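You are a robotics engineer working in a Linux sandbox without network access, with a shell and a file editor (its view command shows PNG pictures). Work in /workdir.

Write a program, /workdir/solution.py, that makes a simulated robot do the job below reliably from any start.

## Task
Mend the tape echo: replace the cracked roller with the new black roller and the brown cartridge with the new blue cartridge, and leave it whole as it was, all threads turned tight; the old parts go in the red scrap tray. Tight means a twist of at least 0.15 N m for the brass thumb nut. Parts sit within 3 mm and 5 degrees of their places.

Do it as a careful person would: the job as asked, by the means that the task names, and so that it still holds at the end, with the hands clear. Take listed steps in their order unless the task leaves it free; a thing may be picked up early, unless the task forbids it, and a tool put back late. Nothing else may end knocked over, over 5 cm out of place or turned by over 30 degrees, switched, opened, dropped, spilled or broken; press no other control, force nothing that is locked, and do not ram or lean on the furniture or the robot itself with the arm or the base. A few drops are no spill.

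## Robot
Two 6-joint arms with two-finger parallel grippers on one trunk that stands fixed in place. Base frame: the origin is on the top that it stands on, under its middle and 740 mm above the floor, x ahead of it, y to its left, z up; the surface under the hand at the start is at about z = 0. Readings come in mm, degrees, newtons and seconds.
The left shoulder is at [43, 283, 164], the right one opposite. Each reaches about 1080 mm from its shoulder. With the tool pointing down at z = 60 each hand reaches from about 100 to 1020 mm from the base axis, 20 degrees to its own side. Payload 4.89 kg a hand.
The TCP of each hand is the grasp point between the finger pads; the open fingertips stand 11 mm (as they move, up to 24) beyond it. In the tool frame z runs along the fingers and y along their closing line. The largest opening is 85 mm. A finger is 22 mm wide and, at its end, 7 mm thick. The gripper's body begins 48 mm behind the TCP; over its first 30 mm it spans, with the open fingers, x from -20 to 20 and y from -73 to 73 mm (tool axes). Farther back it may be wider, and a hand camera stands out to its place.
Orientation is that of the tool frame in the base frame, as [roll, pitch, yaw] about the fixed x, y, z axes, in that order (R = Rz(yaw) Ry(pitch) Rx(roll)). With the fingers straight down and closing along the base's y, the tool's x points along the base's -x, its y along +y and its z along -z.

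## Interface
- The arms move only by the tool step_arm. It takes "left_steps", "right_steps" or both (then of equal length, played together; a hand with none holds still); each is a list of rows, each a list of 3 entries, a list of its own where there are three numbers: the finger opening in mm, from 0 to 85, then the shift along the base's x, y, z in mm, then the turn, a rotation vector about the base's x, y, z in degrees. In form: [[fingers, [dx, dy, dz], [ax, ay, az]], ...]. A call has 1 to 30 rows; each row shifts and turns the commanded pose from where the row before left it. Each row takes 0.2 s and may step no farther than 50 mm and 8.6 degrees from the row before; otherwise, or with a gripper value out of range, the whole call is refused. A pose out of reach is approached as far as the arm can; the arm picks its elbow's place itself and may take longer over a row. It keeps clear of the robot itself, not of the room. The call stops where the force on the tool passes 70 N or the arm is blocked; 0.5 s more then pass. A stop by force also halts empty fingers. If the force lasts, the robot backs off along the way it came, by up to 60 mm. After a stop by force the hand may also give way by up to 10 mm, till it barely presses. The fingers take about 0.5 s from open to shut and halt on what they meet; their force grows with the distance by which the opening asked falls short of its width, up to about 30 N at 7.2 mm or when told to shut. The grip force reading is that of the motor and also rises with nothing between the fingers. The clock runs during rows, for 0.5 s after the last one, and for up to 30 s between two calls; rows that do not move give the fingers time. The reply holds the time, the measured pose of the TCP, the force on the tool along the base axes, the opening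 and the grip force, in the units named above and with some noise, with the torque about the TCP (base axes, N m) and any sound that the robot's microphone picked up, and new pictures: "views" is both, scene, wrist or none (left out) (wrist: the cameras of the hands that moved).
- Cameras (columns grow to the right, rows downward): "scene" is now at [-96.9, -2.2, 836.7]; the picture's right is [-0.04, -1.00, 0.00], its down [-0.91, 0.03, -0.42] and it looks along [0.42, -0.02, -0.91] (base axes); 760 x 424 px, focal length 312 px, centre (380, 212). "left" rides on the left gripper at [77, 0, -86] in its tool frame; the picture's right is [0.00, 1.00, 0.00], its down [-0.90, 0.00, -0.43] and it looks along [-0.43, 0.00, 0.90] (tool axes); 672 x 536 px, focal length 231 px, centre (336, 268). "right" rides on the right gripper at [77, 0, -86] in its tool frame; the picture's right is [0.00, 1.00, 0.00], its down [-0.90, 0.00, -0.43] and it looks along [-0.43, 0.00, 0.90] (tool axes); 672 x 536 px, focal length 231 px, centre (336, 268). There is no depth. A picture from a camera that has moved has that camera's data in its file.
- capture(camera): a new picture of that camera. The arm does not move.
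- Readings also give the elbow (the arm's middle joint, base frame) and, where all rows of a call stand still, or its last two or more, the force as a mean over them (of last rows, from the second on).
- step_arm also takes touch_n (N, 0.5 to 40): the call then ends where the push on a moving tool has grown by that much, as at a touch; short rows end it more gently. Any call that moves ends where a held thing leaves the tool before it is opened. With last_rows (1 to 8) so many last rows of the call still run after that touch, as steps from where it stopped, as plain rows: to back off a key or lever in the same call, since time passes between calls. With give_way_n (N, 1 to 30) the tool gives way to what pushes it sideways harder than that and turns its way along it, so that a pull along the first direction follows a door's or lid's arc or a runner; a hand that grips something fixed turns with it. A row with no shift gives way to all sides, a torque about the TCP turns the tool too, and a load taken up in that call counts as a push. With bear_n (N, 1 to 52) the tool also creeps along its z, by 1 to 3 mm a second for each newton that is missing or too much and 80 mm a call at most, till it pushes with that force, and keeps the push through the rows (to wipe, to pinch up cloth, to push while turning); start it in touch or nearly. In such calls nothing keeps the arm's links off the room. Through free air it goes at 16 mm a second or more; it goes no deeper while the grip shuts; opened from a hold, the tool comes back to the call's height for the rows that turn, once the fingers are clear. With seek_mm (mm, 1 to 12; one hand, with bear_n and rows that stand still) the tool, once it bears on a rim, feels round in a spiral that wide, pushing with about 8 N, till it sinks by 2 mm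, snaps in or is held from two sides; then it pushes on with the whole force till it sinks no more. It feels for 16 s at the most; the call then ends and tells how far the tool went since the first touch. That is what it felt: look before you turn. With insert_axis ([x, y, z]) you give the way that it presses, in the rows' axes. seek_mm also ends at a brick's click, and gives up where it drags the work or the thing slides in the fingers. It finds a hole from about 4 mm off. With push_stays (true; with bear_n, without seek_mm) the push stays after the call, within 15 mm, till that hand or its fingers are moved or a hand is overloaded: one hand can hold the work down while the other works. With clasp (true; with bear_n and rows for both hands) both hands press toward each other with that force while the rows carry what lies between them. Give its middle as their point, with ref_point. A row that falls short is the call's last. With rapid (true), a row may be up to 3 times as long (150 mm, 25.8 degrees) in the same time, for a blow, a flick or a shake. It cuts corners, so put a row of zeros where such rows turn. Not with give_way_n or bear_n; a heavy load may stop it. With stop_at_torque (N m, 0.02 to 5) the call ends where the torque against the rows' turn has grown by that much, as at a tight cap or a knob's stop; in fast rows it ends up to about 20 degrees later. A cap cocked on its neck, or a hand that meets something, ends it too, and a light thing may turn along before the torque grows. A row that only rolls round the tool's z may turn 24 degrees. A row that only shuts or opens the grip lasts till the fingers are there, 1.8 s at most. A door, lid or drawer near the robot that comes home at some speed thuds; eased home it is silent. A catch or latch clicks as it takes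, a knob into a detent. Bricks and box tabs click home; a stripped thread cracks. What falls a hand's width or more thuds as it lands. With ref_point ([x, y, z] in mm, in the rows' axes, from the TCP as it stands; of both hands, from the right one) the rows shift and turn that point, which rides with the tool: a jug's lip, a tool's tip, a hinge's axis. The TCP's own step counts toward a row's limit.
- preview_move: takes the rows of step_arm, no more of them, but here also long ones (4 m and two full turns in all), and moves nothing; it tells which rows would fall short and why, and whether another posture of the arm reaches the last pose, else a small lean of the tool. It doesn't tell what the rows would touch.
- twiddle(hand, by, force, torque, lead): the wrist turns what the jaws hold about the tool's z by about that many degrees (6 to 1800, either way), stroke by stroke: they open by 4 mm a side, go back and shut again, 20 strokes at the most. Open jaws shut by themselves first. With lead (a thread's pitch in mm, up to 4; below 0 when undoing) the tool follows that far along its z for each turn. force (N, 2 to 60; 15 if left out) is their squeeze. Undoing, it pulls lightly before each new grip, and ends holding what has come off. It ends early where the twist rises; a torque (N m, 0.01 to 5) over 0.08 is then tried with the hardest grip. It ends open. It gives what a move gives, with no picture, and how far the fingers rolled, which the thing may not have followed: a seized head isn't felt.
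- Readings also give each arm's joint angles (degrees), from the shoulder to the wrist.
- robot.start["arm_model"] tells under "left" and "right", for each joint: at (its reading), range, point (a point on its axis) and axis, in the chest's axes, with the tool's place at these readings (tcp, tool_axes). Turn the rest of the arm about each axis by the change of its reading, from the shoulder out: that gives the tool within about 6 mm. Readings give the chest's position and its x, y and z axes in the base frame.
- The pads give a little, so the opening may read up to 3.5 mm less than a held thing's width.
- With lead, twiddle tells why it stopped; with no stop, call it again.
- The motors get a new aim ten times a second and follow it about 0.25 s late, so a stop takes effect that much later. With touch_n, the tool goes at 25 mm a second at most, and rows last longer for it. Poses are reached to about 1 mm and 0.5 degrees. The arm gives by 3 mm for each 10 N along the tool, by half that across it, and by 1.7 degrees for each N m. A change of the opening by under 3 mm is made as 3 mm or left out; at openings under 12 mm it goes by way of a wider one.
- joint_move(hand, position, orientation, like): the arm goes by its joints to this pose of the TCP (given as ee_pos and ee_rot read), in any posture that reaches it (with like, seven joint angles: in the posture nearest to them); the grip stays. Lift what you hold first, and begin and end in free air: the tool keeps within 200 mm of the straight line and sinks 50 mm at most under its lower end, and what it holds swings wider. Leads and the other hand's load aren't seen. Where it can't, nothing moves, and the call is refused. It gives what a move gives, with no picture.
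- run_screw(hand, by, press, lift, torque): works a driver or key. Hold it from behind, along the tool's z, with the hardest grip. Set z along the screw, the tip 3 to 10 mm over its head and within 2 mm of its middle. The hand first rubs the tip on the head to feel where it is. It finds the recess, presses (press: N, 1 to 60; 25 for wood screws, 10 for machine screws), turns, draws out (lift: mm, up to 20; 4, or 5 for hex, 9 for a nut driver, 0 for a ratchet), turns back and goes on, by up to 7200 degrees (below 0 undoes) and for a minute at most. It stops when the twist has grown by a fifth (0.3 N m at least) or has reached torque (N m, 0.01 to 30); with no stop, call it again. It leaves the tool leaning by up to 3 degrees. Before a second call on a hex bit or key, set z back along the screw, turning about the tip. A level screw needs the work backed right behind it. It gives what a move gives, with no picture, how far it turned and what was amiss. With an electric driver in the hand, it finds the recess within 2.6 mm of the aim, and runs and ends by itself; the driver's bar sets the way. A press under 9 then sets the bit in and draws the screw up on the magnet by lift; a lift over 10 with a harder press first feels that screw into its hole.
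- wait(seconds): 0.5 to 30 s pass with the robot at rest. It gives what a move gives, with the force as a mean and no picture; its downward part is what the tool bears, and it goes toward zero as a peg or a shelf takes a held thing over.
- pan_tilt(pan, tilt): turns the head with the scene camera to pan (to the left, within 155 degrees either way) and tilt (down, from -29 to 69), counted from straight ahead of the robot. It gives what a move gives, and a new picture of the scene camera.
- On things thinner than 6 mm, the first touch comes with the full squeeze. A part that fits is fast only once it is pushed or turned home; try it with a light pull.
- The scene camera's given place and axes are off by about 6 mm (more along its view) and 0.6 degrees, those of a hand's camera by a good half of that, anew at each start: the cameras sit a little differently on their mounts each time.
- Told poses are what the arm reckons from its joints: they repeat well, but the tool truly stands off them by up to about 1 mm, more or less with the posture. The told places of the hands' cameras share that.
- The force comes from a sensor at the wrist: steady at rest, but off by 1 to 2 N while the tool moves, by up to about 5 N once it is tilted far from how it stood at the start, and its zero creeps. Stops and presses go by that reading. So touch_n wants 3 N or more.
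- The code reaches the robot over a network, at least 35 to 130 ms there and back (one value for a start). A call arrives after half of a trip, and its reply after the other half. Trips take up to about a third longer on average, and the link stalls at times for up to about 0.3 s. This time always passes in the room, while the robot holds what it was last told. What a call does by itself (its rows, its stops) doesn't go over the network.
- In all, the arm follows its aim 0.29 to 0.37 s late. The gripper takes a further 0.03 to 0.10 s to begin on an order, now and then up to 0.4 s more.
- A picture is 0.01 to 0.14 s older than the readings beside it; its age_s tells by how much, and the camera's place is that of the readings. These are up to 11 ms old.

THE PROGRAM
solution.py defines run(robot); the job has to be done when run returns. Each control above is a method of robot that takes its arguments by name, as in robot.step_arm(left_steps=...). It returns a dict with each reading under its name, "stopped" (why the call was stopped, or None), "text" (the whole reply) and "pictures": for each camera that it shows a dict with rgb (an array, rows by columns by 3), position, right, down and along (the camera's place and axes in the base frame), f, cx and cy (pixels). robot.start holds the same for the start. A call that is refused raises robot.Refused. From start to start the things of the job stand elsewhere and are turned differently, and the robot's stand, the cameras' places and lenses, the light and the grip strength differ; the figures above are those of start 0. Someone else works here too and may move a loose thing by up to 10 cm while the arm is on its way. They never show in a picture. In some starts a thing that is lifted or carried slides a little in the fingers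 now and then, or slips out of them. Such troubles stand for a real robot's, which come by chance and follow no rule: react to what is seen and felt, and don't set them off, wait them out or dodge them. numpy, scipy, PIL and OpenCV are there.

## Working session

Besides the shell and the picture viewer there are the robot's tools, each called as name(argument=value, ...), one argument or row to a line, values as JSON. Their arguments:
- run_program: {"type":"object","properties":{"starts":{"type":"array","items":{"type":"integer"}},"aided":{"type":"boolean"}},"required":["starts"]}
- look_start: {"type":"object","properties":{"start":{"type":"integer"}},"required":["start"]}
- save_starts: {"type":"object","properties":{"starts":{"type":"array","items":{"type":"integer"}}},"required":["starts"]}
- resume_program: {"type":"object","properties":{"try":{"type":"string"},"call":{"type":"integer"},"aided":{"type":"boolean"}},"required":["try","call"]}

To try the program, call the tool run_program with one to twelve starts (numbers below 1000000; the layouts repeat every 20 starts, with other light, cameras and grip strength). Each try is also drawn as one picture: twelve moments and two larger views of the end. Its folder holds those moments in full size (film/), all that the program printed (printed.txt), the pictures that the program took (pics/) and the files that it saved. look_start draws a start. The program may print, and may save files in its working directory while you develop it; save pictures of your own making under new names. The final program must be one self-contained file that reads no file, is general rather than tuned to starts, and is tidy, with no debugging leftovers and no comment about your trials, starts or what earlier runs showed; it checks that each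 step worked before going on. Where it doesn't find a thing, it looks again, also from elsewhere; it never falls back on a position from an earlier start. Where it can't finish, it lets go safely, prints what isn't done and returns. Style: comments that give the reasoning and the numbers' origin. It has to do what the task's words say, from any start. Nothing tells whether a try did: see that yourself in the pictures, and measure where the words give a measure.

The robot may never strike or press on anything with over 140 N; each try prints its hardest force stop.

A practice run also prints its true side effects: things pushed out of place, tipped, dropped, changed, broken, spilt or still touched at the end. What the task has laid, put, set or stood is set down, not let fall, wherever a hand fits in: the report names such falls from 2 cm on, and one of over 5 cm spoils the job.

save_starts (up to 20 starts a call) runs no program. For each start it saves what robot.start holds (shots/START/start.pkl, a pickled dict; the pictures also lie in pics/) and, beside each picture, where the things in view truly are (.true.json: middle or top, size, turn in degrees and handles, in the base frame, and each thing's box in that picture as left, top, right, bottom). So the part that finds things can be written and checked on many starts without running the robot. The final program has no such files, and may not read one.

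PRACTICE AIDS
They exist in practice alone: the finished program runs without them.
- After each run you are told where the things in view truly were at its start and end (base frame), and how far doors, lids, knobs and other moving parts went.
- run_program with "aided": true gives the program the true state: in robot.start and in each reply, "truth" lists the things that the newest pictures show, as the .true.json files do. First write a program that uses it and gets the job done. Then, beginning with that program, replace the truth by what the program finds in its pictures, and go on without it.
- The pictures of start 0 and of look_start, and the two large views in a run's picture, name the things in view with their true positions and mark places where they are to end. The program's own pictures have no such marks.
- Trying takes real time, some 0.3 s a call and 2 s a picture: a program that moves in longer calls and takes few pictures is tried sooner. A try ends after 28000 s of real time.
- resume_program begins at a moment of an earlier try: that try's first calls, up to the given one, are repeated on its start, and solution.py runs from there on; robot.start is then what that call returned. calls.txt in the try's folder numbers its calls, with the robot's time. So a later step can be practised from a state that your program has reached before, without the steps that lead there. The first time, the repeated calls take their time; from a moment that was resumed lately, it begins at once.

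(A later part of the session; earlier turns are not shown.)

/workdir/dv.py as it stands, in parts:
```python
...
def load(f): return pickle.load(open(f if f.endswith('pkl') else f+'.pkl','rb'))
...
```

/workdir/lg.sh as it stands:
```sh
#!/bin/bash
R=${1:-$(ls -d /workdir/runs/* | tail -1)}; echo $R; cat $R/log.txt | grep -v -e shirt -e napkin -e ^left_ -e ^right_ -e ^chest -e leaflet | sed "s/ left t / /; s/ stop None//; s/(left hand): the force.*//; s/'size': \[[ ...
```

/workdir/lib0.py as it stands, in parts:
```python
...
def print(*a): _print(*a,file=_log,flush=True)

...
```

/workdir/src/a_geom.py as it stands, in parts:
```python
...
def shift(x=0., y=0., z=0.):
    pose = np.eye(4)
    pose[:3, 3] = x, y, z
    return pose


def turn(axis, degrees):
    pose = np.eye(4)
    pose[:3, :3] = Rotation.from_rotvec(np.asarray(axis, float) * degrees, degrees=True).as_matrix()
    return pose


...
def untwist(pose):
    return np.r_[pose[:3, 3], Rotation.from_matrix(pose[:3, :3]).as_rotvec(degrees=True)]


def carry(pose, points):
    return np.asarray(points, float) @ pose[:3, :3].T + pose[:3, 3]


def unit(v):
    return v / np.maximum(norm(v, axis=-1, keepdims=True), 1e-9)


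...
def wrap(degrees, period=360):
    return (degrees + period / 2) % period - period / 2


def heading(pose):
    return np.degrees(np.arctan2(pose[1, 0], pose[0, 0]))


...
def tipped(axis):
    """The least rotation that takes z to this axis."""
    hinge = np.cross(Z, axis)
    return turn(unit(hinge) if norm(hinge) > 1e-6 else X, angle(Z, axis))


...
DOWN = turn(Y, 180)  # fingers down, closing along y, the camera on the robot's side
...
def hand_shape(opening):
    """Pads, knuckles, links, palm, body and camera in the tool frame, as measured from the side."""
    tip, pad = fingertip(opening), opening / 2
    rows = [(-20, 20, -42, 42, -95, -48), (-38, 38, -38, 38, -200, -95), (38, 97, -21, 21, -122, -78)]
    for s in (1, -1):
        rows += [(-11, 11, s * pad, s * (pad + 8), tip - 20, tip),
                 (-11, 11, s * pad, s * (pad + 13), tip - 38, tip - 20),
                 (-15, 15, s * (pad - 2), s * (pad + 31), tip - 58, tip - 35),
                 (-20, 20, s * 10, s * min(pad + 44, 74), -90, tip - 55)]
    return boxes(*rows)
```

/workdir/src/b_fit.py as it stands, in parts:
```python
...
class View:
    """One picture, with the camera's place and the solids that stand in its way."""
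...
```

run_program(
  starts=[22,25,27,28,29,39,42,45],
  aided=true,
)

```text
start 22: the program ran to its end; ended at 18 s after 13 calls; force stops 0; side effects: none; picture: runs/021_start22/film.png
truly, at the start (base frame, mm): green tape echo middle [253.0, 31.0, 65.0], turned -100.0 degrees; new black roller middle [367.0, 203.0, 13.0], turned 81.0 degrees; blue cartridge middle [453.0, 232.0, 18.0], turned -48.0 degrees; cream head cover middle [281.0, 27.0, 107.0], turned -100.0 degrees; brass thumb nut middle [295.0, 111.0, 122.0], turned -100.0 degrees; brass thumb nut middle [266.0, -57.0, 122.0], turned -100.0 degrees; scrap tray top [435.0, -223.0, 4.0], turned -95.0 degrees; tape echo leaflet middle [631.0, 32.0, 133.0], turned -90.0 degrees; red scrap tray middle [435.0, -223.0, 13.0], turned -95.0 degrees; green t-shirt middle [616.0, -347.0, 34.0], its own corners (two of the hem, then the upper outer ends) [[547.0, -347.0, 2.0], [604.0, -347.0, 1.0], [644.0, -441.0, 1.0], [557.0, -265.0, 5.0]], the middle of its top edge [707.0, -353.0, 2.0], 21% lying open; spares board middle [403.0, 280.0, 4.0], turned -93.0 degrees; napkin middle [632.0, 412.0, 18.0], its own corners [[656.0, 521.0, 1.0], [612.0, 439.0, 2.0], [596.0, 280.0, 1.0], [684.0, 389.0, 1.0]], 26% lying open
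truly, at the end (base frame, mm): green tape echo middle [253.0, 31.0, 65.0], turned -100.0 degrees; new black roller middle [367.0, 203.0, 13.0], turned 81.0 degrees; blue cartridge middle [453.0, 232.0, 18.0], turned -48.0 degrees; cream head cover middle [281.0, 27.0, 107.0], turned -100.0 degrees; brass thumb nut middle [295.0, 111.0, 122.0], turned -100.0 degrees; brass thumb nut middle [266.0, -57.0, 122.0], turned -100.0 degrees; scrap tray top [435.0, -223.0, 4.0], turned -95.0 degrees; spares board middle [403.0, 280.0, 4.0], turned -93.0 degrees; red scrap tray middle [435.0, -223.0, 13.0], turned -95.0 degrees; tape echo leaflet middle [631.0, 32.0, 133.0], turned -90.0 degrees

start 25: the program ran to its end; ended at 18 s after 13 calls; force stops 0; side effects: none; picture: runs/021_start25/film.png
truly, at the start (base frame, mm): green tape echo middle [235.0, -68.0, 65.0], turned -98.0 degrees; new black roller middle [444.0, 103.0, 12.0], turned 172.0 degrees; blue cartridge middle [252.0, 256.0, 10.0], turned -20.0 degrees; cream head cover middle [263.0, -71.0, 107.0], turned -98.0 degrees; brass thumb nut middle [275.0, 13.0, 122.0], turned -98.0 degrees; brass thumb nut middle [252.0, -156.0, 122.0], turned -98.0 degrees; scrap tray top [362.0, -306.0, 4.0], turned -92.0 degrees; tape echo leaflet middle [633.0, -68.0, 133.0], turned -91.0 degrees; green t-shirt middle [616.0, -447.0, 34.0], its own corners (two of the hem, then the upper outer ends) [[547.0, -447.0, 2.0], [604.0, -447.0, 1.0], [645.0, -541.0, 1.0], [557.0, -365.0, 5.0]], the middle of its top edge [707.0, -452.0, 2.0], 21% lying open; spares board middle [432.0, 185.0, 4.0], turned -96.0 degrees; napkin middle [632.0, 312.0, 18.0], its own corners [[656.0, 421.0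, 1.0], [612.0, 339.0, 2.0], [596.0, 180.0, 1.0], [684.0, 289.0, 1.0]], 26% lying open; red scrap tray middle [362.0, -306.0, 13.0], turned -92.0 degrees
truly, at the end (base frame, mm): green tape echo middle [235.0, -68.0, 65.0], turned -98.0 degrees; new black roller middle [444.0, 103.0, 12.0], turned 172.0 degrees; blue cartridge middle [252.0, 256.0, 10.0], turned -20.0 degrees; cream head cover middle [263.0, -71.0, 107.0], turned -98.0 degrees; brass thumb nut middle [275.0, 13.0, 122.0], turned -98.0 degrees; brass thumb nut middle [252.0, -156.0, 122.0], turned -98.0 degrees; scrap tray top [362.0, -306.0, 4.0], turned -92.0 degrees; red scrap tray middle [362.0, -306.0, 13.0], turned -92.0 degrees; spares board middle [432.0, 185.0, 4.0], turned -96.0 degrees; tape echo leaflet middle [633.0, -68.0, 133.0], turned -91.0 degrees

start 27: the program ran to its end; ended at 153 s after 57 calls; force stops 0; side effects: none; picture: runs/021_start27/film.png
truly, at the start (base frame, mm): green tape echo middle [266.0, -68.0, 65.0], turned -95.0 degrees; new black roller middle [366.0, 185.0, 15.0], turned -91.0 degrees; blue cartridge middle [422.0, 255.0, 18.0], turned -59.0 degrees; cream head cover middle [294.0, -70.0, 107.0], turned -95.0 degrees; brass thumb nut middle [302.0, 14.0, 122.0], turned -95.0 degrees; brass thumb nut middle [287.0, -155.0, 122.0], turned -95.0 degrees; scrap tray top [400.0, -330.0, 4.0], turned -79.0 degrees; tape echo leaflet middle [630.0, -77.0, 133.0], turned -90.0 degrees; red scrap tray middle [400.0, -330.0, 13.0], turned -79.0 degrees; green t-shirt middle [616.0, -447.0, 34.0], its own corners (two of the hem, then the upper outer ends) [[547.0, -447.0, 2.0], [604.0, -447.0, 1.0], [645.0, -541.0, 1.0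], [557.0, -365.0, 5.0]], the middle of its top edge [707.0, -452.0, 2.0], 21% lying open; spares board middle [415.0, 186.0, 4.0], turned -93.0 degrees; napkin middle [632.0, 312.0, 18.0], its own corners [[656.0, 421.0, 1.0], [612.0, 339.0, 2.0], [596.0, 180.0, 1.0], [684.0, 289.0, 1.0]], 26% lying open
truly, at the end (base frame, mm): green tape echo middle [266.0, -68.0, 65.0], turned -95.0 degrees; new black roller middle [366.0, 185.0, 15.0], turned -91.0 degrees; blue cartridge middle [422.0, 255.0, 18.0], turned -59.0 degrees; cream head cover middle [294.0, -70.0, 107.0], turned -95.0 degrees; brass thumb nut middle [440.0, 61.0, 7.0], turned -160.0 degrees; brass thumb nut middle [287.0, -155.0, 126.0], turned 138.0 degrees; scrap tray top [400.0, -330.0, 4.0], turned -79.0 degrees; red scrap tray middle [400.0, -330.0, 13.0], turned -79.0 degrees; tape echo leaflet middle [630.0, -77.0, 133.0], turned -90.0 degrees; spares board middle [415.0, 186.0, 4.0], turned -93.0 degrees

start 28: the program ran to its end; ended at 17 s after 13 calls; force stops 0; side effects: none; picture: runs/021_start28/film.png
truly, at the start (base frame, mm): green tape echo middle [225.0, -59.0, 65.0], turned -99.0 degrees; new black roller middle [364.0, 161.0, 15.0], turned 144.0 degrees; blue cartridge middle [443.0, 242.0, 18.0], turned 14.0 degrees; cream head cover middle [252.0, -63.0, 107.0], turned -99.0 degrees; brass thumb nut middle [265.0, 21.0, 122.0], turned -99.0 degrees; brass thumb nut middle [240.0, -147.0, 122.0], turned -99.0 degrees; scrap tray top [400.0, -321.0, 4.0], turned -112.0 degrees; tape echo leaflet middle [631.0, -75.0, 133.0], turned -92.0 degrees; green t-shirt middle [616.0, -447.0, 34.0], its own corners (two of the hem, then the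 upper outer ends) [[547.0, -447.0, 2.0], [604.0, -447.0, 1.0], [644.0, -541.0, 1.0], [557.0, -365.0, 5.0]], the middle of its top edge [707.0, -453.0, 2.0], 21% lying open; spares board middle [400.0, 180.0, 4.0], turned -90.0 degrees; napkin middle [632.0, 312.0, 18.0], its own corners [[656.0, 421.0, 1.0], [612.0, 339.0, 2.0], [596.0, 180.0, 1.0], [684.0, 289.0, 1.0]], 26% lying open; red scrap tray middle [400.0, -321.0, 13.0], turned -112.0 degrees
truly, at the end (base frame, mm): green tape echo middle [225.0, -59.0, 65.0], turned -99.0 degrees; new black roller middle [364.0, 161.0, 15.0], turned 144.0 degrees; blue cartridge middle [443.0, 242.0, 18.0], turned 14.0 degrees; cream head cover middle [252.0, -63.0, 107.0], turned -99.0 degrees; brass thumb nut middle [265.0, 21.0, 122.0], turned -99.0 degrees; brass thumb nut middle [240.0, -147.0, 122.0], turned -99.0 degrees; scrap tray top [400.0, -321.0, 4.0], turned -112.0 degrees; spares board middle [400.0, 180.0, 4.0], turned -90.0 degrees; red scrap tray middle [400.0, -321.0, 13.0], turned -112.0 degrees; tape echo leaflet middle [631.0, -75.0, 133.0], turned -92.0 degrees

start 29: the program ran to its end; ended at 286 s after 146 calls; force stops 2, the hardest at 78 N; side effects: scrap tray was pushed out of place; picture: runs/021_start29/film.png
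truly, at the start (base frame, mm): green tape echo middle [242.0, -60.0, 65.0], turned -88.0 degrees; new black roller middle [408.0, 124.0, 15.0], turned -78.0 degrees; blue cartridge middle [393.0, 232.0, 18.0], turned 169.0 degrees; cream head cover middle [270.0, -59.0, 107.0], turned -88.0 degrees; brass thumb nut middle [267.0, 26.0, 122.0], turned -88.0 degrees; brass thumb nut middle [273.0, -144.0, 122.0], turned -88.0 degrees; scrap tray top [380.0, -319.0, 4.0], turned -105.0 degrees; tape echo leaflet middle [633.0, -78.0, 133.0], turned -91.0 degrees; napkin middle [632.0, 312.0, 18.0], its own corners [[656.0, 421.0, 1.0], [612.0, 339.0, 2.0], [596.0, 180.0, 1.0], [684.0, 289.0, 1.0]], 26% lying open; spares board middle [370.0, 178.0, 4.0], turned -96.0 degrees; green t-shirt middle [616.0, -447.0, 34.0], its own corners (two of the hem, then the upper outer ends) [[547.0, -447.0, 2.0], [604.0, -447.0, 1.0], [645.0, -541.0, 1.0], [557.0, -365.0, 5.0]], the middle of its top edge [707.0, -452.0, 2.0], 21% lying open; red scrap tray middle [380.0, -319.0, 13.0], turned -105.0 degrees
truly, at the end (base frame, mm): green tape echo middle [394.0, -220.0, 65.0], turned -120.0 degrees; new black roller middle [408.0, 127.0, 15.0], turned -80.0 degrees; cream head cover middle [419.0, -234.0, 107.0], turned -120.0 degrees; brass thumb nut middle [439.0, 67.0, 7.0], turned -152.0 degrees; brass thumb nut middle [375.0, -308.0, 127.0], turned -48.0 degrees; scrap tray top [371.0, -450.0, 4.0], turned -115.0 degrees; red scrap tray middle [371.0, -450.0, 13.0], turned -115.0 degrees; green t-shirt middle [616.0, -447.0, 34.0], its own corners (two of the hem, then the upper outer ends) [[547.0, -447.0, 2.0], [604.0, -447.0, 1.0], [645.0, -541.0, 1.0], [557.0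, -365.0, 5.0]], the middle of its top edge [707.0, -452.0, 2.0], 21% lying open; tape echo leaflet middle [640.0, -78.0, 133.0], turned -90.0 degrees

start 39: the program ran to its end; ended at 16 s after 13 calls; force stops 0; side effects: none; picture: runs/021_start39/film.png
truly, at the start (base frame, mm): green tape echo middle [242.0, -67.0, 65.0], turned -91.0 degrees; new black roller middle [418.0, 112.0, 15.0], turned -5.0 degrees; blue cartridge middle [388.0, 223.0, 18.0], turned 86.0 degrees; cream head cover middle [270.0, -67.0, 107.0], turned -91.0 degrees; brass thumb nut middle [272.0, 18.0, 122.0], turned -91.0 degrees; brass thumb nut middle [269.0, -152.0, 122.0], turned -91.0 degrees; scrap tray top [392.0, -314.0, 4.0], turned -81.0 degrees; green t-shirt middle [616.0, -447.0, 34.0], its own corners (two of the hem, then the upper outer ends) [[547.0, -447.0, 2.0], [604.0, -447.0, 1.0], [645.0, -541.0, 1.0], [557.0, -365.0, 5.0]], the middle of its top edge [707.0, -452.0, 2.0], 21% lying open; tape echo leaflet middle [630.0, -70.0, 133.0], turned -90.0 degrees; red scrap tray middle [392.0, -314.0, 13.0], turned -81.0 degrees; spares board middle [413.0, 178.0, 4.0], turned -77.0 degrees
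truly, at the end (base frame, mm): green tape echo middle [242.0, -67.0, 65.0], turned -91.0 degrees; new black roller middle [418.0, 112.0, 15.0], turned -5.0 degrees; blue cartridge middle [388.0, 223.0, 18.0], turned 86.0 degrees; cream head cover middle [270.0, -67.0, 107.0], turned -91.0 degrees; brass thumb nut middle [272.0, 18.0, 122.0], turned -91.0 degrees; brass thumb nut middle [269.0, -152.0, 122.0], turned -91.0 degrees; scrap tray top [392.0, -314.0, 4.0], turned -81.0 degrees; spares board middle [413.0, 178.0, 4.0], turned -77.0 degrees; red scrap tray middle [392.0, -314.0, 13.0], turned -81.0 degrees; tape echo leaflet middle [630.0, -70.0, 133.0], turned -90.0 degrees

start 42: the program ran to its end; ended at 17 s after 13 calls; force stops 0; side effects: none; picture: runs/021_start42/film.png
truly, at the start (base frame, mm): green tape echo middle [253.0, 31.0, 65.0], turned -100.0 degrees; new black roller middle [367.0, 203.0, 13.0], turned 81.0 degrees; blue cartridge middle [453.0, 232.0, 18.0], turned -48.0 degrees; cream head cover middle [281.0, 27.0, 107.0], turned -100.0 degrees; brass thumb nut middle [295.0, 111.0, 122.0], turned -100.0 degrees; brass thumb nut middle [266.0, -57.0, 122.0], turned -100.0 degrees; scrap tray top [435.0, -223.0, 4.0], turned -95.0 degrees; tape echo leaflet middle [631.0, 32.0, 133.0], turned -90.0 degrees; red scrap tray middle [435.0, -223.0, 13.0], turned -95.0 degrees; green t-shirt middle [616.0, -347.0, 34.0], its own corners (two of the hem, then the upper outer ends) [[547.0, -347.0, 2.0], [604.0, -347.0, 1.0], [644.0, -441.0, 1.0], [557.0, -265.0, 5.0]], the middle of its top edge [707.0, -353.0, 2.0], 21% lying open; spares board middle [403.0, 280.0, 4.0], turned -93.0 degrees
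truly, at the end (base frame, mm): green tape echo middle [253.0, 31.0, 65.0], turned -100.0 degrees; new black roller middle [367.0, 203.0, 13.0], turned 81.0 degrees; blue cartridge middle [453.0, 232.0, 18.0], turned -48.0 degrees; cream head cover middle [281.0, 27.0, 107.0], turned -100.0 degrees; brass thumb nut middle [295.0, 111.0, 122.0], turned -100.0 degrees; brass thumb nut middle [266.0, -57.0, 122.0], turned -100.0 degrees; scrap tray top [435.0, -223.0, 4.0], turned -95.0 degrees; spares board middle [403.0, 280.0, 4.0], turned -93.0 degrees; red scrap tray middle [435.0, -223.0, 13.0], turned -95.0 degrees; tape echo leaflet middle [631.0, 32.0, 133.0], turned -90.0 degrees

start 45: the program ran to its end; ended at 18 s after 13 calls; force stops 0; side effects: none; picture: runs/021_start45/film.png
truly, at the start (base frame, mm): green tape echo middle [235.0, -68.0, 65.0], turned -98.0 degrees; new black roller middle [444.0, 103.0, 12.0], turned 172.0 degrees; blue cartridge middle [252.0, 256.0, 10.0], turned -20.0 degrees; cream head cover middle [263.0, -71.0, 107.0], turned -98.0 degrees; brass thumb nut middle [275.0, 13.0, 122.0], turned -98.0 degrees; brass thumb nut middle [251.0, -156.0, 122.0], turned -98.0 degrees; scrap tray top [362.0, -306.0, 4.0], turned -92.0 degrees; tape echo leaflet middle [633.0, -68.0, 133.0], turned -92.0 degrees; green t-shirt middle [616.0, -447.0, 34.0], its own corners (two of the hem, then the upper outer ends) [[547.0, -447.0, 2.0], [604.0, -447.0, 1.0], [644.0, -541.0, 1.0], [557.0, -365.0, 5.0]], the middle of its top edge [707.0, -453.0, 2.0], 21% lying open; spares board middle [432.0, 185.0, 4.0], turned -96.0 degrees; napkin middle [632.0, 312.0, 18.0], its own corners [[656.0, 421.0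, 1.0], [612.0, 339.0, 2.0], [596.0, 180.0, 1.0], [684.0, 289.0, 1.0]], 26% lying open; red scrap tray middle [362.0, -306.0, 13.0], turned -92.0 degrees
truly, at the end (base frame, mm): green tape echo middle [235.0, -68.0, 65.0], turned -98.0 degrees; new black roller middle [444.0, 103.0, 12.0], turned 172.0 degrees; blue cartridge middle [252.0, 256.0, 10.0], turned -20.0 degrees; cream head cover middle [263.0, -71.0, 107.0], turned -98.0 degrees; brass thumb nut middle [275.0, 13.0, 122.0], turned -98.0 degrees; brass thumb nut middle [251.0, -156.0, 122.0], turned -98.0 degrees; scrap tray top [362.0, -306.0, 4.0], turned -92.0 degrees; red scrap tray middle [362.0, -306.0, 13.0], turned -92.0 degrees; spares board middle [432.0, 185.0, 4.0], turned -96.0 degrees; tape echo leaflet middle [633.0, -68.0, 133.0], turned -92.0 degrees
```

```bash
cd /workdir; for s in 22 28; do ./lg.sh runs/021_start$s | tail -5 | head -3| cut -c1-230; done; ./lg.sh runs/021_start27 | tail -12 | cut -c1-200; ./lg.sh runs/021_start29 | sed -n '11,52p' | cut -c1-170
```

```text
go  15.6 [268.9, 58.6, 210.2] [-179.9, -0.1, -99.9] F [-0.4, 0.2, -0.8] T [-0.02, -0.06, 0.02] w 85.1 0.1
 18 [266.7, 42.7, 210] [179.7, -0.3, -47.6] F [-0.7, 0.3, -0.6] T [-0.04, -0.09, 0] w 85.1 0
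     >> ['left hand out of reach, approached as far as the arm can: row 8 (row 8: joint 6 at its end (1 is at the shoulder); short by 3 mm and 8 degrees)']
go  14.6 [239.4, -31.1, 209.6] [-179.9, 0.1, -98.9] F [0.4, 0.3, -0.2] T [-0.04, 0.04, -0.01] w 85.1 0
 16.5 [237.5, -44, 209.4] [179.9, -0.1, -58.1] F [0.5, 1, 0] T [-0.15, 0.07, 0] w 85.1 0
     >> ['left hand out of reach, approached as far as the arm can: row 6 (row 6: joint 6 at its end (1 is at the shoulder); short by 2 mm and 6 degrees)']
pull 115.6 [287.4, -154.7, 150] [180, 0, -75.9] F [0.1, 0.7, -9.5] T [-0.22, -0.07, -0.02] w 24.1 42.1
pull 124.4 [287.2, -154.8, 151.2] [-180, 0, -75.7] F [0.4, -0.1, -7.4] T [-0.11, 0.02, 0.02] w 24.1 41.9
pull 133.1 [287.2, -155, 152.9] [-179.9, 0, -76] F [0.3, 0.1, -8] T [-0.13, 0.04, 0] w 24.1 41.8
pull 141.9 [287.3, -155, 154.7] [-179.9, -0.1, -76.1] F [0.9, 0.7, -6.3] T [-0.17, 0.06, -0.02] w 24.1 41.5
pull 148.6 [287.8, -155.2, 157.5] [179.9, 0.1, 67.7] F [0.8, 0.7, 0.9] T [-0.1, 0.08, -0.04] w 0 32.7 stop stopped in row 6 (left hand): the held thing left the tool; the commanded pose is now the mea
go  150.1 [287.5, -155.1, 182.5] [179.9, 0.2, 67.7] F [0.2, 0.3, 0.7] T [-0.06, 0.06, -0.04] w 0 32.5
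roll -90 151.8 [287.5, -155.3, 182.1] [179.9, 0.1, -22.5] F [0.3, 1, -0.6] T [-0.15, 0.06, -0.04] w 0 32.5
     j6 -146.7 [20, -320]
 153.4 [286.2, -156.5, 182] [179.9, 0, -51.5] F [0.3, 1.4, 0.5] T [-0.2, 0.08, -0.03] w 0 33
     >> ['left hand out of reach, approached as far as the arm can: row 5 (row 5: joint 6 at its end (1 is at the shoulder); short by 1 mm and 8 degrees)']
57 153.4 s step_arm
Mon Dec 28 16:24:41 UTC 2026
go  26.1 [321.5, -57.1, 200.7] [-179.7, -19.8, -178.3] F [0.2, 1, -0.6] T [-0.15, 0.06, 0.09] w 85 0
go  27.5 [266.3, 25.2, 192.5] [-179.8, 0, -178.2] F [-0.2, -0.2, -0.5] T [0.05, -0.02, 0] w 39.9 0.1
roll -206.6 30.5 [267, 25.5, 192.5] [179.8, 0, -24.8] F [-0.1, -0.5, -0.3] T [0.06, -0.01, 0] w 39.9 0.1
     j6 -160.1 [10, -330]
go  31.8 [266.7, 25.2, 142.5] [179.8, 0, -24.7] F [0.4, 0.2, 0.7] T [-0.04, 0.06, 0.01] w 39.9 0.1
pull 36.5 [266.8, 25.7, 143.4] [179.9, 0, -64.7] F [0.4, -1, -6.4] T [0.04, 0, 0.03] w 24.1 31.7
pull 45.3 [267.1, 25.7, 144.7] [179.9, 0, -64.6] F [0.9, -0.8, -7] T [0.01, 0.05, 0.03] w 24.1 31.9
pull 54.2 [267, 25.6, 146.1] [-179.8, 0, -64.8] F [0.4, -0.7, -7.7] T [0.01, -0.04, 0.02] w 24.1 31.2
pull 63 [266.9, 25.6, 147.4] [180, 0.2, -64.4] F [1.3, -0.7, -6.9] T [0.01, 0.08, 0.01] w 24.1 31.8
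pull 71.8 [267, 25.7, 148.7] [-179.9, 0.1, -64.7] F [0.3, -0.5, -6.3] T [-0.04, -0.01, 0.02] w 24.1 32
pull 80.6 [267.1, 25.8, 150.4] [179.9, 0.1, -64.4] F [0.9, -1, -9.5] T [0.04, 0.03, 0.03] w 24.1 32
pull 89.4 [267.1, 25.7, 154] [-179.8, 0.1, -64.5] F [0.2, -0.4, -1.2] T [0.03, 0.03, 0.01] w 24.1 32.3
go  90.9 [267.2, 25.7, 179.2] [-179.8, 0.1, -64.5] F [0.1, -0.2, -0.9] T [0.02, 0.02, 0] w 24.1 32.2
roll -90 92.7 [267.1, 25.8, 179.5] [-179.8, 0.1, -154.3] F [0.1, 0.1, -0.7] T [-0.01, 0.03, -0.01] w 24.1 31.8
     j6 70.5 [240, -100]
go  94 [267.1, 25.8, 179.1] [-179.7, 0.1, -177.9] F [0.1, 0.2, -0.1] T [-0.03, 0.01, 0] w 24.1 31.8
go  96 [439.7, 69.5, 179] [-179.8, 0, -177.8] F [0.1, -0.1, -0.8] T [0, 0.02, 0.01] w 24.1 31.8
drop 97.4 [439.2, 23.9, 179.7] [-179.8, 0.1, -177.8] F [0.2, -0.2, -0.4] T [0.02, 0.03, 0.01] w 70.3 0.1
     >> ['heard: thud']
go  99.3 [271.9, -144.7, 196.8] [-180, 0.2, -177.8] F [0.5, -0.1, 0.2] T [0, 0.07, 0.01] w 40.2 0
roll -218.9 102.2 [272.8, -144.7, 197.6] [-179.9, 0.1, -36.8] F [0.2, 0, -0.1] T [0, 0.03, 0.02] w 40.2 0.1
     j6 -160.3 [10, -330]
go  103.5 [273.1, -145.3, 147.1] [-179.9, 0.1, -36.8] F [0.2, -0.2, 0.4] T [0.02, 0.03, 0.02] w 40.2 0.1
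pull 108.2 [273.1, -144.2, 148.1] [179.9, 0.3, -76.5] F [1.8, 2.3, -5.4] T [0, -0.01, -0.03] w 24.1 32
pull 117 [273.2, -144.8, 149.4] [179.8, 0, -76.9] F [2.6, -0.3, -6.3] T [0, 0.07, 0.02] w 24.1 31.4
pull 125.9 [273.2, -144.9, 150.7] [179.8, 0.1, -76.9] F [0.5, -0.5, -9.3] T [-0.03, -0.04, 0.01] w 24.1 31.5
pull 134.8 [273.3, -144.9, 152.4] [179.9, 0, -77] F [2, -0.4, -6.6] T [0, 0.02, 0.01] w 24.1 31.9
pull 143.6 [273.1, -144.8, 153.7] [179.9, 0, -77] F [1, -1.1, -9.2] T [0.08, -0.05, 0.01] w 24.1 31.7
pull 152.4 [272.7, -145, 157.7] [-179.9, 0, -76.8] F [0, 0, -0.5] T [0, 0, 0.01] w 0 24.5
go  153.9 [272.7, -144.8, 182.3] [-179.9, 0, -76.8] F [0.3, -0.3, -0.9] T [0.04, 0.05, 0] w 0 24.4
roll -90 155.6 [272.6, -144.7, 183] [-179.9, 0.1, -166.8] F [-0.2, -0.5, -0.5] T [0.07, -0.03, -0.01] w 0 24.3
     j6 69.7 [240, -100]
go  156.7 [272.6, -144.7, 182.7] [-179.9, 0.1, -177.9] F [0.5, 0, -0.4] T [0, 0.08, 0] w 0 24.4
go  158.7 [439.9, -151, 182.5] [-179.9, 0, -177.9] F [0.3, -0.5, -0.3] T [0.06, 0.03, 0] w 0 24.6
go  161.8 [409.4, -151.3, 178.6] [-179.9, 0.1, 90.1] F [0.6, -0.4, -0.2] T [0.05, 0.11, 0.01] w 0 24.6
go  164.6 [409, -150.5, 178.9] [179.8, 78.8, 89.8] F [2.4, -0.9, -1.3] T [-0.13, 0.1, -0.33] w 0 24.8
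go  165.9 [411.1, -150.8, 136] [176.9, 79.2, 87.1] F [1.9, -1, -1.3] T [-0.13, 0.06, -0.27] w 0 24.3 stop stopped in row 4 (left hand): the arm was blocked (forearm on so
     >> ['the left forearm leant on something, up to 121 N', 'hardest press of base, trunk or arm so far: 113 N', 'stops so far: 1']
hand  167.6 [410.9, -150.7, 137.2] [177.4, 79.1, 87.6] F [2.2, -0.8, -2.2] T [-0.25, 0.09, -0.31] w 70 0.1
     >> ['hardest press of base, trunk or arm so far: 113 N', 'stops so far: 1']
go  168.8 [409.2, -149.6, 191] [177.5, 79.1, 87.7] F [2.1, -0.2, -1.9] T [-0.21, 0.08, -0.31] w 70 0
     >> ['hardest press of base, trunk or arm so far: 113 N', 'stops so far: 1']
```

```bash
cd /workdir; python3 - <<'E'
import pickle,json
st=pickle.load(open('shots/0/start.pkl','rb'))
m=st['arm_model']
for h in ('left','right'):
    print(h, {k:(v if k!='joints' else '') for k,v in m[h].items()})
    for j in m[h]['joints']: print('  ',j)
print([k for k in m if k not in ('left','right')], st['chest position'], st['chest axes'])
E
sed -n '12,16p' runs/021_start29/calls.txt; ls runs/021_start29 | grep -v -e png -e pkl; grep -n -e lean -e block runs/021_start29/log.txt | cut -c1-420 | head -4
```

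```text
left {'at': [7.03, -2.5, 0.01, 87.71, 85.21, 89.99, 6.99], 'range': [[-170.0, 170.0], [-95.0, 112.0], [0.0, 0.0], [2.0, 164.0], [-66.0, 273.0], [-170.0, 170.0], [-175.0, 175.0]], 'point': [[60.0, 420.0, 0.0], [43.1, 283.0, 0.0], [43.1, 283.0, 0.0], [40.8, 415.3, 424.6], [428.5, 367.5, 457.3], [412.9, 241.4, 457.3], [512.2, 229.2, 357.3]], 'axis': [[0.0, 0.0, -1.0], [0.1224, 0.9925, 0.0], [0.0, 0.0, 0.0], [0.1224, 0.9925, 0.0], [-0.1224, -0.9925, 0.0], [0.9925, -0.1224, -0.0001], [0.0001, 0.0001, 1.0]], 'slides': [False, False, False, False, False, False, False], 'tcp': [512.1, 229.2, 215.3], 'tool_axes': [[-1.0, 0.0007, 0.0001], [0.0007, 1.0, -0.0001], [-0.0001, -0.0001, -1.0]]}
12 15.0 s capture
13 20.5 s step_arm
14 20.6 s capture
15 23.9 s step_arm
16 24.0 s capture
calls.txt
film
log.txt
pics
printed.txt
solution.py
46:go  left t 165.9 [411.1, -150.8, 136.0] [176.9, 79.2, 87.1] F [1.9, -1.0, -1.3] T [-0.13, 0.06, -0.27] w 0.0 24.3 stop stopped in row 4 (left hand): the arm was blocked (forearm on something outside); the commanded pose
47:     >> ['the left forearm leant on something, up to 121 N', 'hardest press of base, trunk or arm so far: 113 N', 'stops so far: 1']
82:go  left t 202.4 [409.9, -19.8, 110.6] [-179.7, 79.9, 90.3] F [2.0, -1.0, -1.7] T [-0.17, 0.08, -0.28] w 0.0 26.0 stop stopped in row 4 (left hand): the arm was blocked (forearm on something outside); the commanded pose
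83:     >> ['the left forearm leant on something, up to 64 N', 'hardest press of base, trunk or arm so far: 113 N', 'stops so far: 2']Traceback (most recent call last):
  File "<stdin>", line 6, in <module>
KeyError: 'joints'
```

```bash
cd /workdir; df -h . | tail -1; du -sh runs; ls runs/021_start29/pics | head -8; cat runs/021_start29/pics/$(ls runs/021_start29/pics | grep json | head -1); echo; cat runs/010_start0/log.txt 2>/dev/null | grep -n -e ' 108\.' -e ' 107\.' | cut -c1-200 | head; grep -h -e ' 10[789]\.[0-9]\]' runs/010_start0/printed.txt runs/011_start0/printed.txt runs/011_start0/log.txt 2>/dev/null| cut -c1-190 | head -14
```

```text
/dev/vda        252G  2.3G   79G   3% /
808M	runs
000_left.json
000_left.png
000_right.json
000_right.png
000_scene.json
000_scene.png
006_scene.json
006_scene.png
{"position": [469.7, 129.1, 417.5], "right": [-0.0004, 1.0, -0.0013], "down": [0.9024, 0.0009, 0.4309], "along": [0.4309, -0.001, -0.9024], "f": 231.0, "cx": 336.0, "cy": 268.0, "age_s": 0.015}
33:go  left t 564.5 [265.0, -20.8, 108.7] [179.9, -0.2, 174.1] F [1.0, -1.1, -0.1] T [0.21, 0.12, 0.01] w 40.0 0.1 stop None
34:hand  left t 566.0 [265.0, -20.8, 108.7] [179.9, -0.2, 174.1] F [0.8, -1.1, 0.4] T [0.24, 0.14, 0.0] w 24.8 30.1 stop None
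51:go  left t 593.0 [288.7, 46.5, 107.5] [180.0, -0.2, 174.2] F [0.7, -1.2, 0.1] T [0.22, 0.12, 0.02] w 64.0 0.2 stop None
52:hand  left t 594.6 [288.7, 46.6, 107.8] [-180.0, -0.2, 174.1] F [1.3, -1.2, 0.1] T [0.2, 0.18, 0.04] w 50.0 29.7 stop None
go  left t 668.3 [289.2, 46.9, 109.6] [179.9, 0.0, 174.0] F [1.1, -0.9, 0.3] T [0.17, 0.13, 0.02] w 50.0 29.6 stop stopped in row 3 (left hand): the force on the tool changed by as much as w
hand  left t 669.8 [288.2, 47.9, 109.5] [179.9, 0.0, 174.0] F [1.1, -1.2, 0.0] T [0.22, 0.16, 0.01] w 60.0 0.0 stop None
seek left t 693.4 [265.1, -20.7, 108.8] [-179.7, 0.1, 173.9] F [0.7, -1.0, 0.8] T [0.18, 0.11, 0.01] w 24.4 30.0 stop stopped in row 3 (left hand): it sank and bears again, or is held from t
go  left t 705.0 [264.7, -21.1, 108.8] [-179.7, 0.1, 173.9] F [0.5, -1.2, 0.7] T [0.21, 0.1, -0.01] w 24.4 29.4 stop stopped in row 3 (left hand): the force on the tool changed by as much as
hand  left t 706.5 [264.7, -21.1, 108.7] [-179.7, 0.1, 173.9] F [0.8, -1.0, 0.5] T [0.18, 0.13, 0.0] w 38.4 0.1 stop None
    T {'name': 'red roller cap', 'centre': [265.0, -20.0, 109.0], 'size': [16.0, 16.0, 11.0], 'yaw': -96.0, 'tilt': 0, 'foot_top_z': [103.0, 114.0]}
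    T {'name': 'red roller cap', 'centre': [266.0, -21.0, 103.0], 'size': [16.0, 16.0, 11.0], 'yaw': -96.0, 'tilt': 0, 'foot_top_z': [98.0, 109.0]}
    T {'name': 'red roller cap', 'centre': [265.0, -21.0, 102.0], 'size': [16.0, 16.0, 11.0], 'yaw': -96.0, 'tilt': 0, 'foot_top_z': [97.0, 108.0]}
    T {'name': 'red roller cap', 'centre': [265.0, -21.0, 102.0], 'size': [16.0, 16.0, 11.0], 'yaw': -96.0, 'tilt': 0, 'foot_top_z': [97.0, 108.0]}
```

```bash
cd /workdir; python3 - <<'E'
s=open('src/a_geom.py').read()
s=s.replace("""                 (-11, 11, s * pad, s * (pad + 13), tip - 38, tip - 20),
                 (-15, 15, s * (pad - 2), s * (pad + 31), tip - 58, tip - 35),""","""                 (-11, 11, s * pad, s * (pad + 13), tip - 42, tip - 20),
                 (-14, 14, s * (pad - 2), s * (pad + 31), tip - 58, tip - 42),""")
open('src/a_geom.py','w').write(s)
E
cat > src/m_arm.py <<'E'


# ---------------------------------------------------------------------------------------------
# An arm: where it can go, and moving it
# ---------------------------------------------------------------------------------------------

class Setback(Exception):
    """A step did not work out; it may be tried again."""


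def lean_and_yaw(tool):
    """Split a tool's orientation into its lean from straight down (rotation vector) and its yaw."""
    lean = tipped(-tool[:3, 2])
    return untwist(lean)[3:], heading(inv(lean) @ tool @ inv(DOWN))


class Arm:
    LINK_RADIUS = 58  # of the wrist's housings and the forearm
    WRIST_ROLL = 165  # of the 175 degrees that the last joint has either way

    def __init__(self, robot, side):
        self.robot, self.side, self.reply = robot, side, robot.start
        model, chest = robot.start['arm_model'][side], shift(*robot.start['chest position'])
        chest[:3, :3] = np.array(robot.start['chest axes']).T
        self.driven = [i for i, axis in enumerate(model['axis']) if norm(axis) > 0.5]
        self.axes = unit(np.array(model['axis'])[self.driven] @ chest[:3, :3].T)
        self.pivots = carry(chest, model['point'])[self.driven]
        self.rest, self.limits = np.array(model['at'])[self.driven], np.array(model['range'])[self.driven]
        self.rest_tool = shift(*model['tcp'])
        self.rest_tool[:3, :3] = Rotation.from_matrix(np.array(model['tool_axes']).T).as_matrix()
        self.rest_tool = chest @ self.rest_tool
        self.base = self.pivots[0] * (1, 1, 0)
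        self.aim, self.grip = self.pose, 85.
        self.mount = np.eye(4)  # how the camera truly sits, against its told place

    def read(self, name):
        return np.array(self.reply[f'{self.side}_{name}'], float)

    @property
    def pose(self):
        pose = shift(*self.read('ee_pos'))
        pose[:3, :3] = Rotation.from_euler('xyz', self.read('ee_rot'), degrees=True).as_matrix()
        return pose

    @property
    def joints(self):
        return self.read('joint angles')[self.driven]

    def radius(self, point):
        return norm((point - self.base)[..., :2], axis=-1)

    def forward(self, joints):
        """The tool's pose and the joints' pivots and axes at these angles."""
        turns = Rotation.from_rotvec(self.axes * (joints - self.rest)[:, None], degrees=True).as_matrix()
        chain, pivots, axes = np.eye(4), [], []
        for rotation, pivot, axis in zip(turns, self.pivots, self.axes):
            pivots.append(carry(chain, pivot))
            axes.append(chain[:3, :3] @ axis)
            link = shift(*(pivot - rotation @ pivot))
            link[:3, :3] = rotation
            chain = chain @ link
        return chain @ self.rest_tool, np.array(pivots), np.array(axes)

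    def solve(self, tool):
        """Joint angles for a tool pose, in the posture that the arm started in, or None."""
        joints = self.rest.copy()
        here, there = (pose[:3, 3] - self.base for pose in (self.rest_tool, tool))
        swing = np.degrees(np.arctan2(np.cross(here, there)[2], here[:2] @ there[:2]))
        joints[0] += swing * self.axes[0, 2]
        joints[5] += wrap(lean_and_yaw(tool)[1] - lean_and_yaw(self.forward(joints)[0])[1]) * self.axes[5, 2]
        for _ in range(25):
            pose, pivots, axes = self.forward(joints)
            error = np.r_[tool[:3, 3] - pose[:3, 3], untwist(tool @ inv(pose))[3:]]
            if norm(error) < 0.3:
                joints[5] = wrap(joints[5])
                inside = ((joints > self.limits[:, 0] + 5) & (joints < self.limits[:, 1] - 5)).all()
                straight_wrist = abs(np.sin(np.radians(joints[4]))) < 0.3
                return joints if inside and not straight_wrist and abs(joints[5]) < self.WRIST_ROLL else None
            slope = np.c_[np.radians(np.cross(axes, pose[:3, 3] - pivots)), axes].T
            step = np.linalg.solve(slope.T @ slope + 1e-3 * np.eye(6), slope.T @ error)
            joints += step / max(1, abs(step).max() / 25)
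        return None

    def link_points(self, joints):
        """Points along the middle of the forearm and the wrist."""
        tool, pivots, _ = self.forward(joints)
        wrist = pivots[5] - 100 * tool[:3, 2]
        chain = [pivots[2], pivots[3], pivots[4], wrist, pivots[5] - 30 * tool[:3, 2]]
        return np.vstack([np.linspace(a, b, int(norm(b - a) / 30) + 2) for a, b in zip(chain, chain[1:])])

    def line(self, start, end, pace, turn_pace=8.):
        """Poses from start to end, pace mm apart at most.

        The yaw goes the way round that keeps the last joint inside its range, and the path bends
        round the arm's own base.
        """
        (lean_a, yaw_a), (lean_b, yaw_b) = lean_and_yaw(start), lean_and_yaw(end)
        yaw = wrap(yaw_b - yaw_a)
        if abs(yaw) > 1 or norm(end[:3, 3] - start[:3, 3]) > 60:
            first, last = self.joints if start is self.aim else self.solve(start), self.solve(end)
            if first is not None and last is not None:
                needed = (last[5] - first[5]) * self.axes[5, 2] + (last[0] - first[0]) * self.axes[0, 2]
                yaw += 360 * round((needed - yaw) / 360)
        only_roll = np.allclose(start[:3, 2:], end[:3, 2:], atol=0.02)
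        count = int(max(1, np.ceil(norm(end[:3, 3] - start[:3, 3]) / pace),
                        np.ceil((abs(yaw) + norm(lean_b - lean_a)) / (16 if only_roll else turn_pace))))
        nearest = min(260, self.radius(start[:3, 3]), self.radius(end[:3, 3]))
        poses = []
        for t in np.arange(1, count + 1) / count:
            point = start[:3, 3] + t * (end[:3, 3] - start[:3, 3])
            point[:2] += (point - self.base)[:2] * max(0, nearest / self.radius(point) - 1)
            poses.append(shift(*point) @ turn(lean_a + t * (lean_b - lean_a), 1) @ turn(Z, yaw_a + t * yaw) @ DOWN)
        return poses

    def rows(self, poses, grips=None):
        """Rows through these poses, and the aim after them.

        The robot keeps one decimal of each step, so every step is rounded here and the next one
        makes up for it.
        """
        aim, rows = self.aim.copy(), []
        for pose, grip in zip(poses, grips or itertools.repeat(self.grip)):
            step = np.round(pose[:3, 3] - aim[:3, 3], 1)
            spin = np.round(untwist(pose @ inv(aim))[3:], 1)
            aim[:3, 3] += step
            aim[:3, :3] = turn(spin, 1)[:3, :3] @ aim[:3, :3]
            rows.append([float(grip), step.tolist(), spin.tolist()])
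        return rows, aim

    def can_follow(self, poses):
        """Ask the robot whether the arm gets through these poses without meeting itself."""
        poses = poses[::-1][::len(poses) // 30 + 1][::-1]
        try:
            text = self.robot.preview_move(**{f'{self.side}_steps': self.rows(poses)[0]})['text']
        except self.robot.Refused:
            return False
        return 'fall short' not in text

    def run(self, poses, grips=None, **options):
        """Follow the poses, one a row. Returns why the robot stopped, or None."""
        for i in range(0, len(poses), 30):
            rows, aim = self.rows(poses[i:i + 30], grips and grips[i:i + 30])
            self.reply = self.robot.step_arm(**{f'{self.side}_steps': rows}, **options)
            self.aim, self.grip = aim, rows[-1][0]
            short = 'out of reach' in self.reply['text']
            if self.reply['stopped'] or short or 'bear_n' in options:
                self.aim = self.pose
            if self.reply['stopped'] or short:
                return self.reply['stopped'] or 'out of reach'
        return None

    def go(self, *goals, pace=40., **options):
        """Move through the goals in straight lines and come to rest; any stop is a setback."""
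        poses, start = [], self.aim
        for goal in goals:
            poses += self.line(start, goal, pace) + [goal]
            start = goal
        stopped = self.run(poses, **options)
        if stopped:
            raise Setback(stopped)
        # In free air the tool rests within 0.6 mm of its aim; beyond that my reckoning is off.
        if norm(self.pose[:3, 3] - self.aim[:3, 3]) > 1.2 and norm(self.read('contact_force')) < 3:
            self.aim = self.pose

    def fingers(self, opening):
        self.run([self.aim] * 3, [opening] * 3)
        return float(self.read('width'))

    def look(self):
        picture = self.robot.capture(camera=self.side)['pictures'][self.side]
        return View(picture, self.mount, [(self.pose, hand_shape(self.read('width')))])
E
cat > t5.py <<'E'
from dv import *
import types,time
st=pickle.load(open('shots/9/start.pkl','rb')); rb=types.SimpleNamespace(start=st)
for h in ('left','right'):
    a=Arm(rb,h); print(h,a.axes[[0,5]],untwist(inv(a.pose)@a.forward(a.joints)[0]))
    for f in sorted(glob.glob('runs/019_start2/cal_%s?.pkl'%h))+glob.glob('runs/021_start29/held_*.pkl')[:2]:
        r=load(f)['read']; T=tool(r,h); t=time.time(); q=a.solve(T); print(None if q is None else q-np.array(r[h+'_joint angles'])[a.driven], round(time.time()-t,4))
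a=Arm(rb,'left'); T=shift(411,-151,136)@turn(Z,-90)@turn(Y,-79)@DOWN; q=a.solve(T); print(q, a.link_points(q)[-14:])
E
python3 t5.py
```

```text
left [[ 0.  0. -1.]
 [-0.  0.  1.]] [ 0.01  0.08 -0.04 -0.    0.    0.02]
[-0.03  0.03  0.01 -0.07 -0.03 -0.01] 0.0018
[-0.09 -0.1   0.06  0.09  0.02 -0.08] 0.0015
[-0.03  0.02  0.06  0.06  0.06 -0.01] 0.0015
[-0.04  0.01  0.15  0.09 -0.05 -0.02] 0.0015
[-0.09 -0.08  0.1   0.04  0.04 -0.07] 0.0015
[-0.03 -0.07  0.02 -0.04  0.02  0.01] 0.0017
[-0.06  0.02 -0.   -0.04  0.04 -0.01] 0.0015
[-0.07 -0.07  0.02  0.05 -0.03 -0.15] 0.0018
[-0.06 -0.04  0.03 -0.05  0.02 -0.04] 0.0015
right [[ 0.  0.  1.]
 [ 0. -0. -1.]] [ 0.22  0.13 -0.24  0.02  0.03 -0.08]
[-0.06  0.08 -0.05  0.03 -0.07 -0.07] 0.0015
[-0.02  0.1  -0.05  0.03 -0.03  0.07] 0.0015
[-0.03  0.02 -0.02  0.02 -0.06 -0.05] 0.0015
[ 0.02  0.11 -0.1  -0.09 -0.03  0.  ] 0.0014
[ 0.01  0.1  -0.07  0.13 -0.02 -0.01] 0.0015
[ 0.02  0.12 -0.09 -0.    0.01  0.07] 0.0014
[-0.02  0.04 -0.14 -0.04  0.06 -0.09] 0.0015
[ 0.14 -0.01 -0.06  0.    0.01  0.13] 0.0013
[ 0.14 -0.01 -0.06  0.    0.01  0.13] 0.0014
[ 27.39  45.46 116.22 228.79  29.38 -20.2 ] [[423.3  194.69  89.98]
 [411.61 172.15  89.98]
 [399.92 149.61  89.98]
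 [388.23 127.06  89.98]
 [376.54 104.52  89.98]
 [376.54 104.52  89.98]
 [385.16 100.03 113.01]
 [393.79  95.54 136.05]
 [402.42  91.05 159.08]
 [411.04  86.57 182.12]
 [411.04  86.57 182.12]
 [411.04  63.66 177.67]
 [411.04  40.76 173.21]
 [411.04  17.85 168.76]]
```

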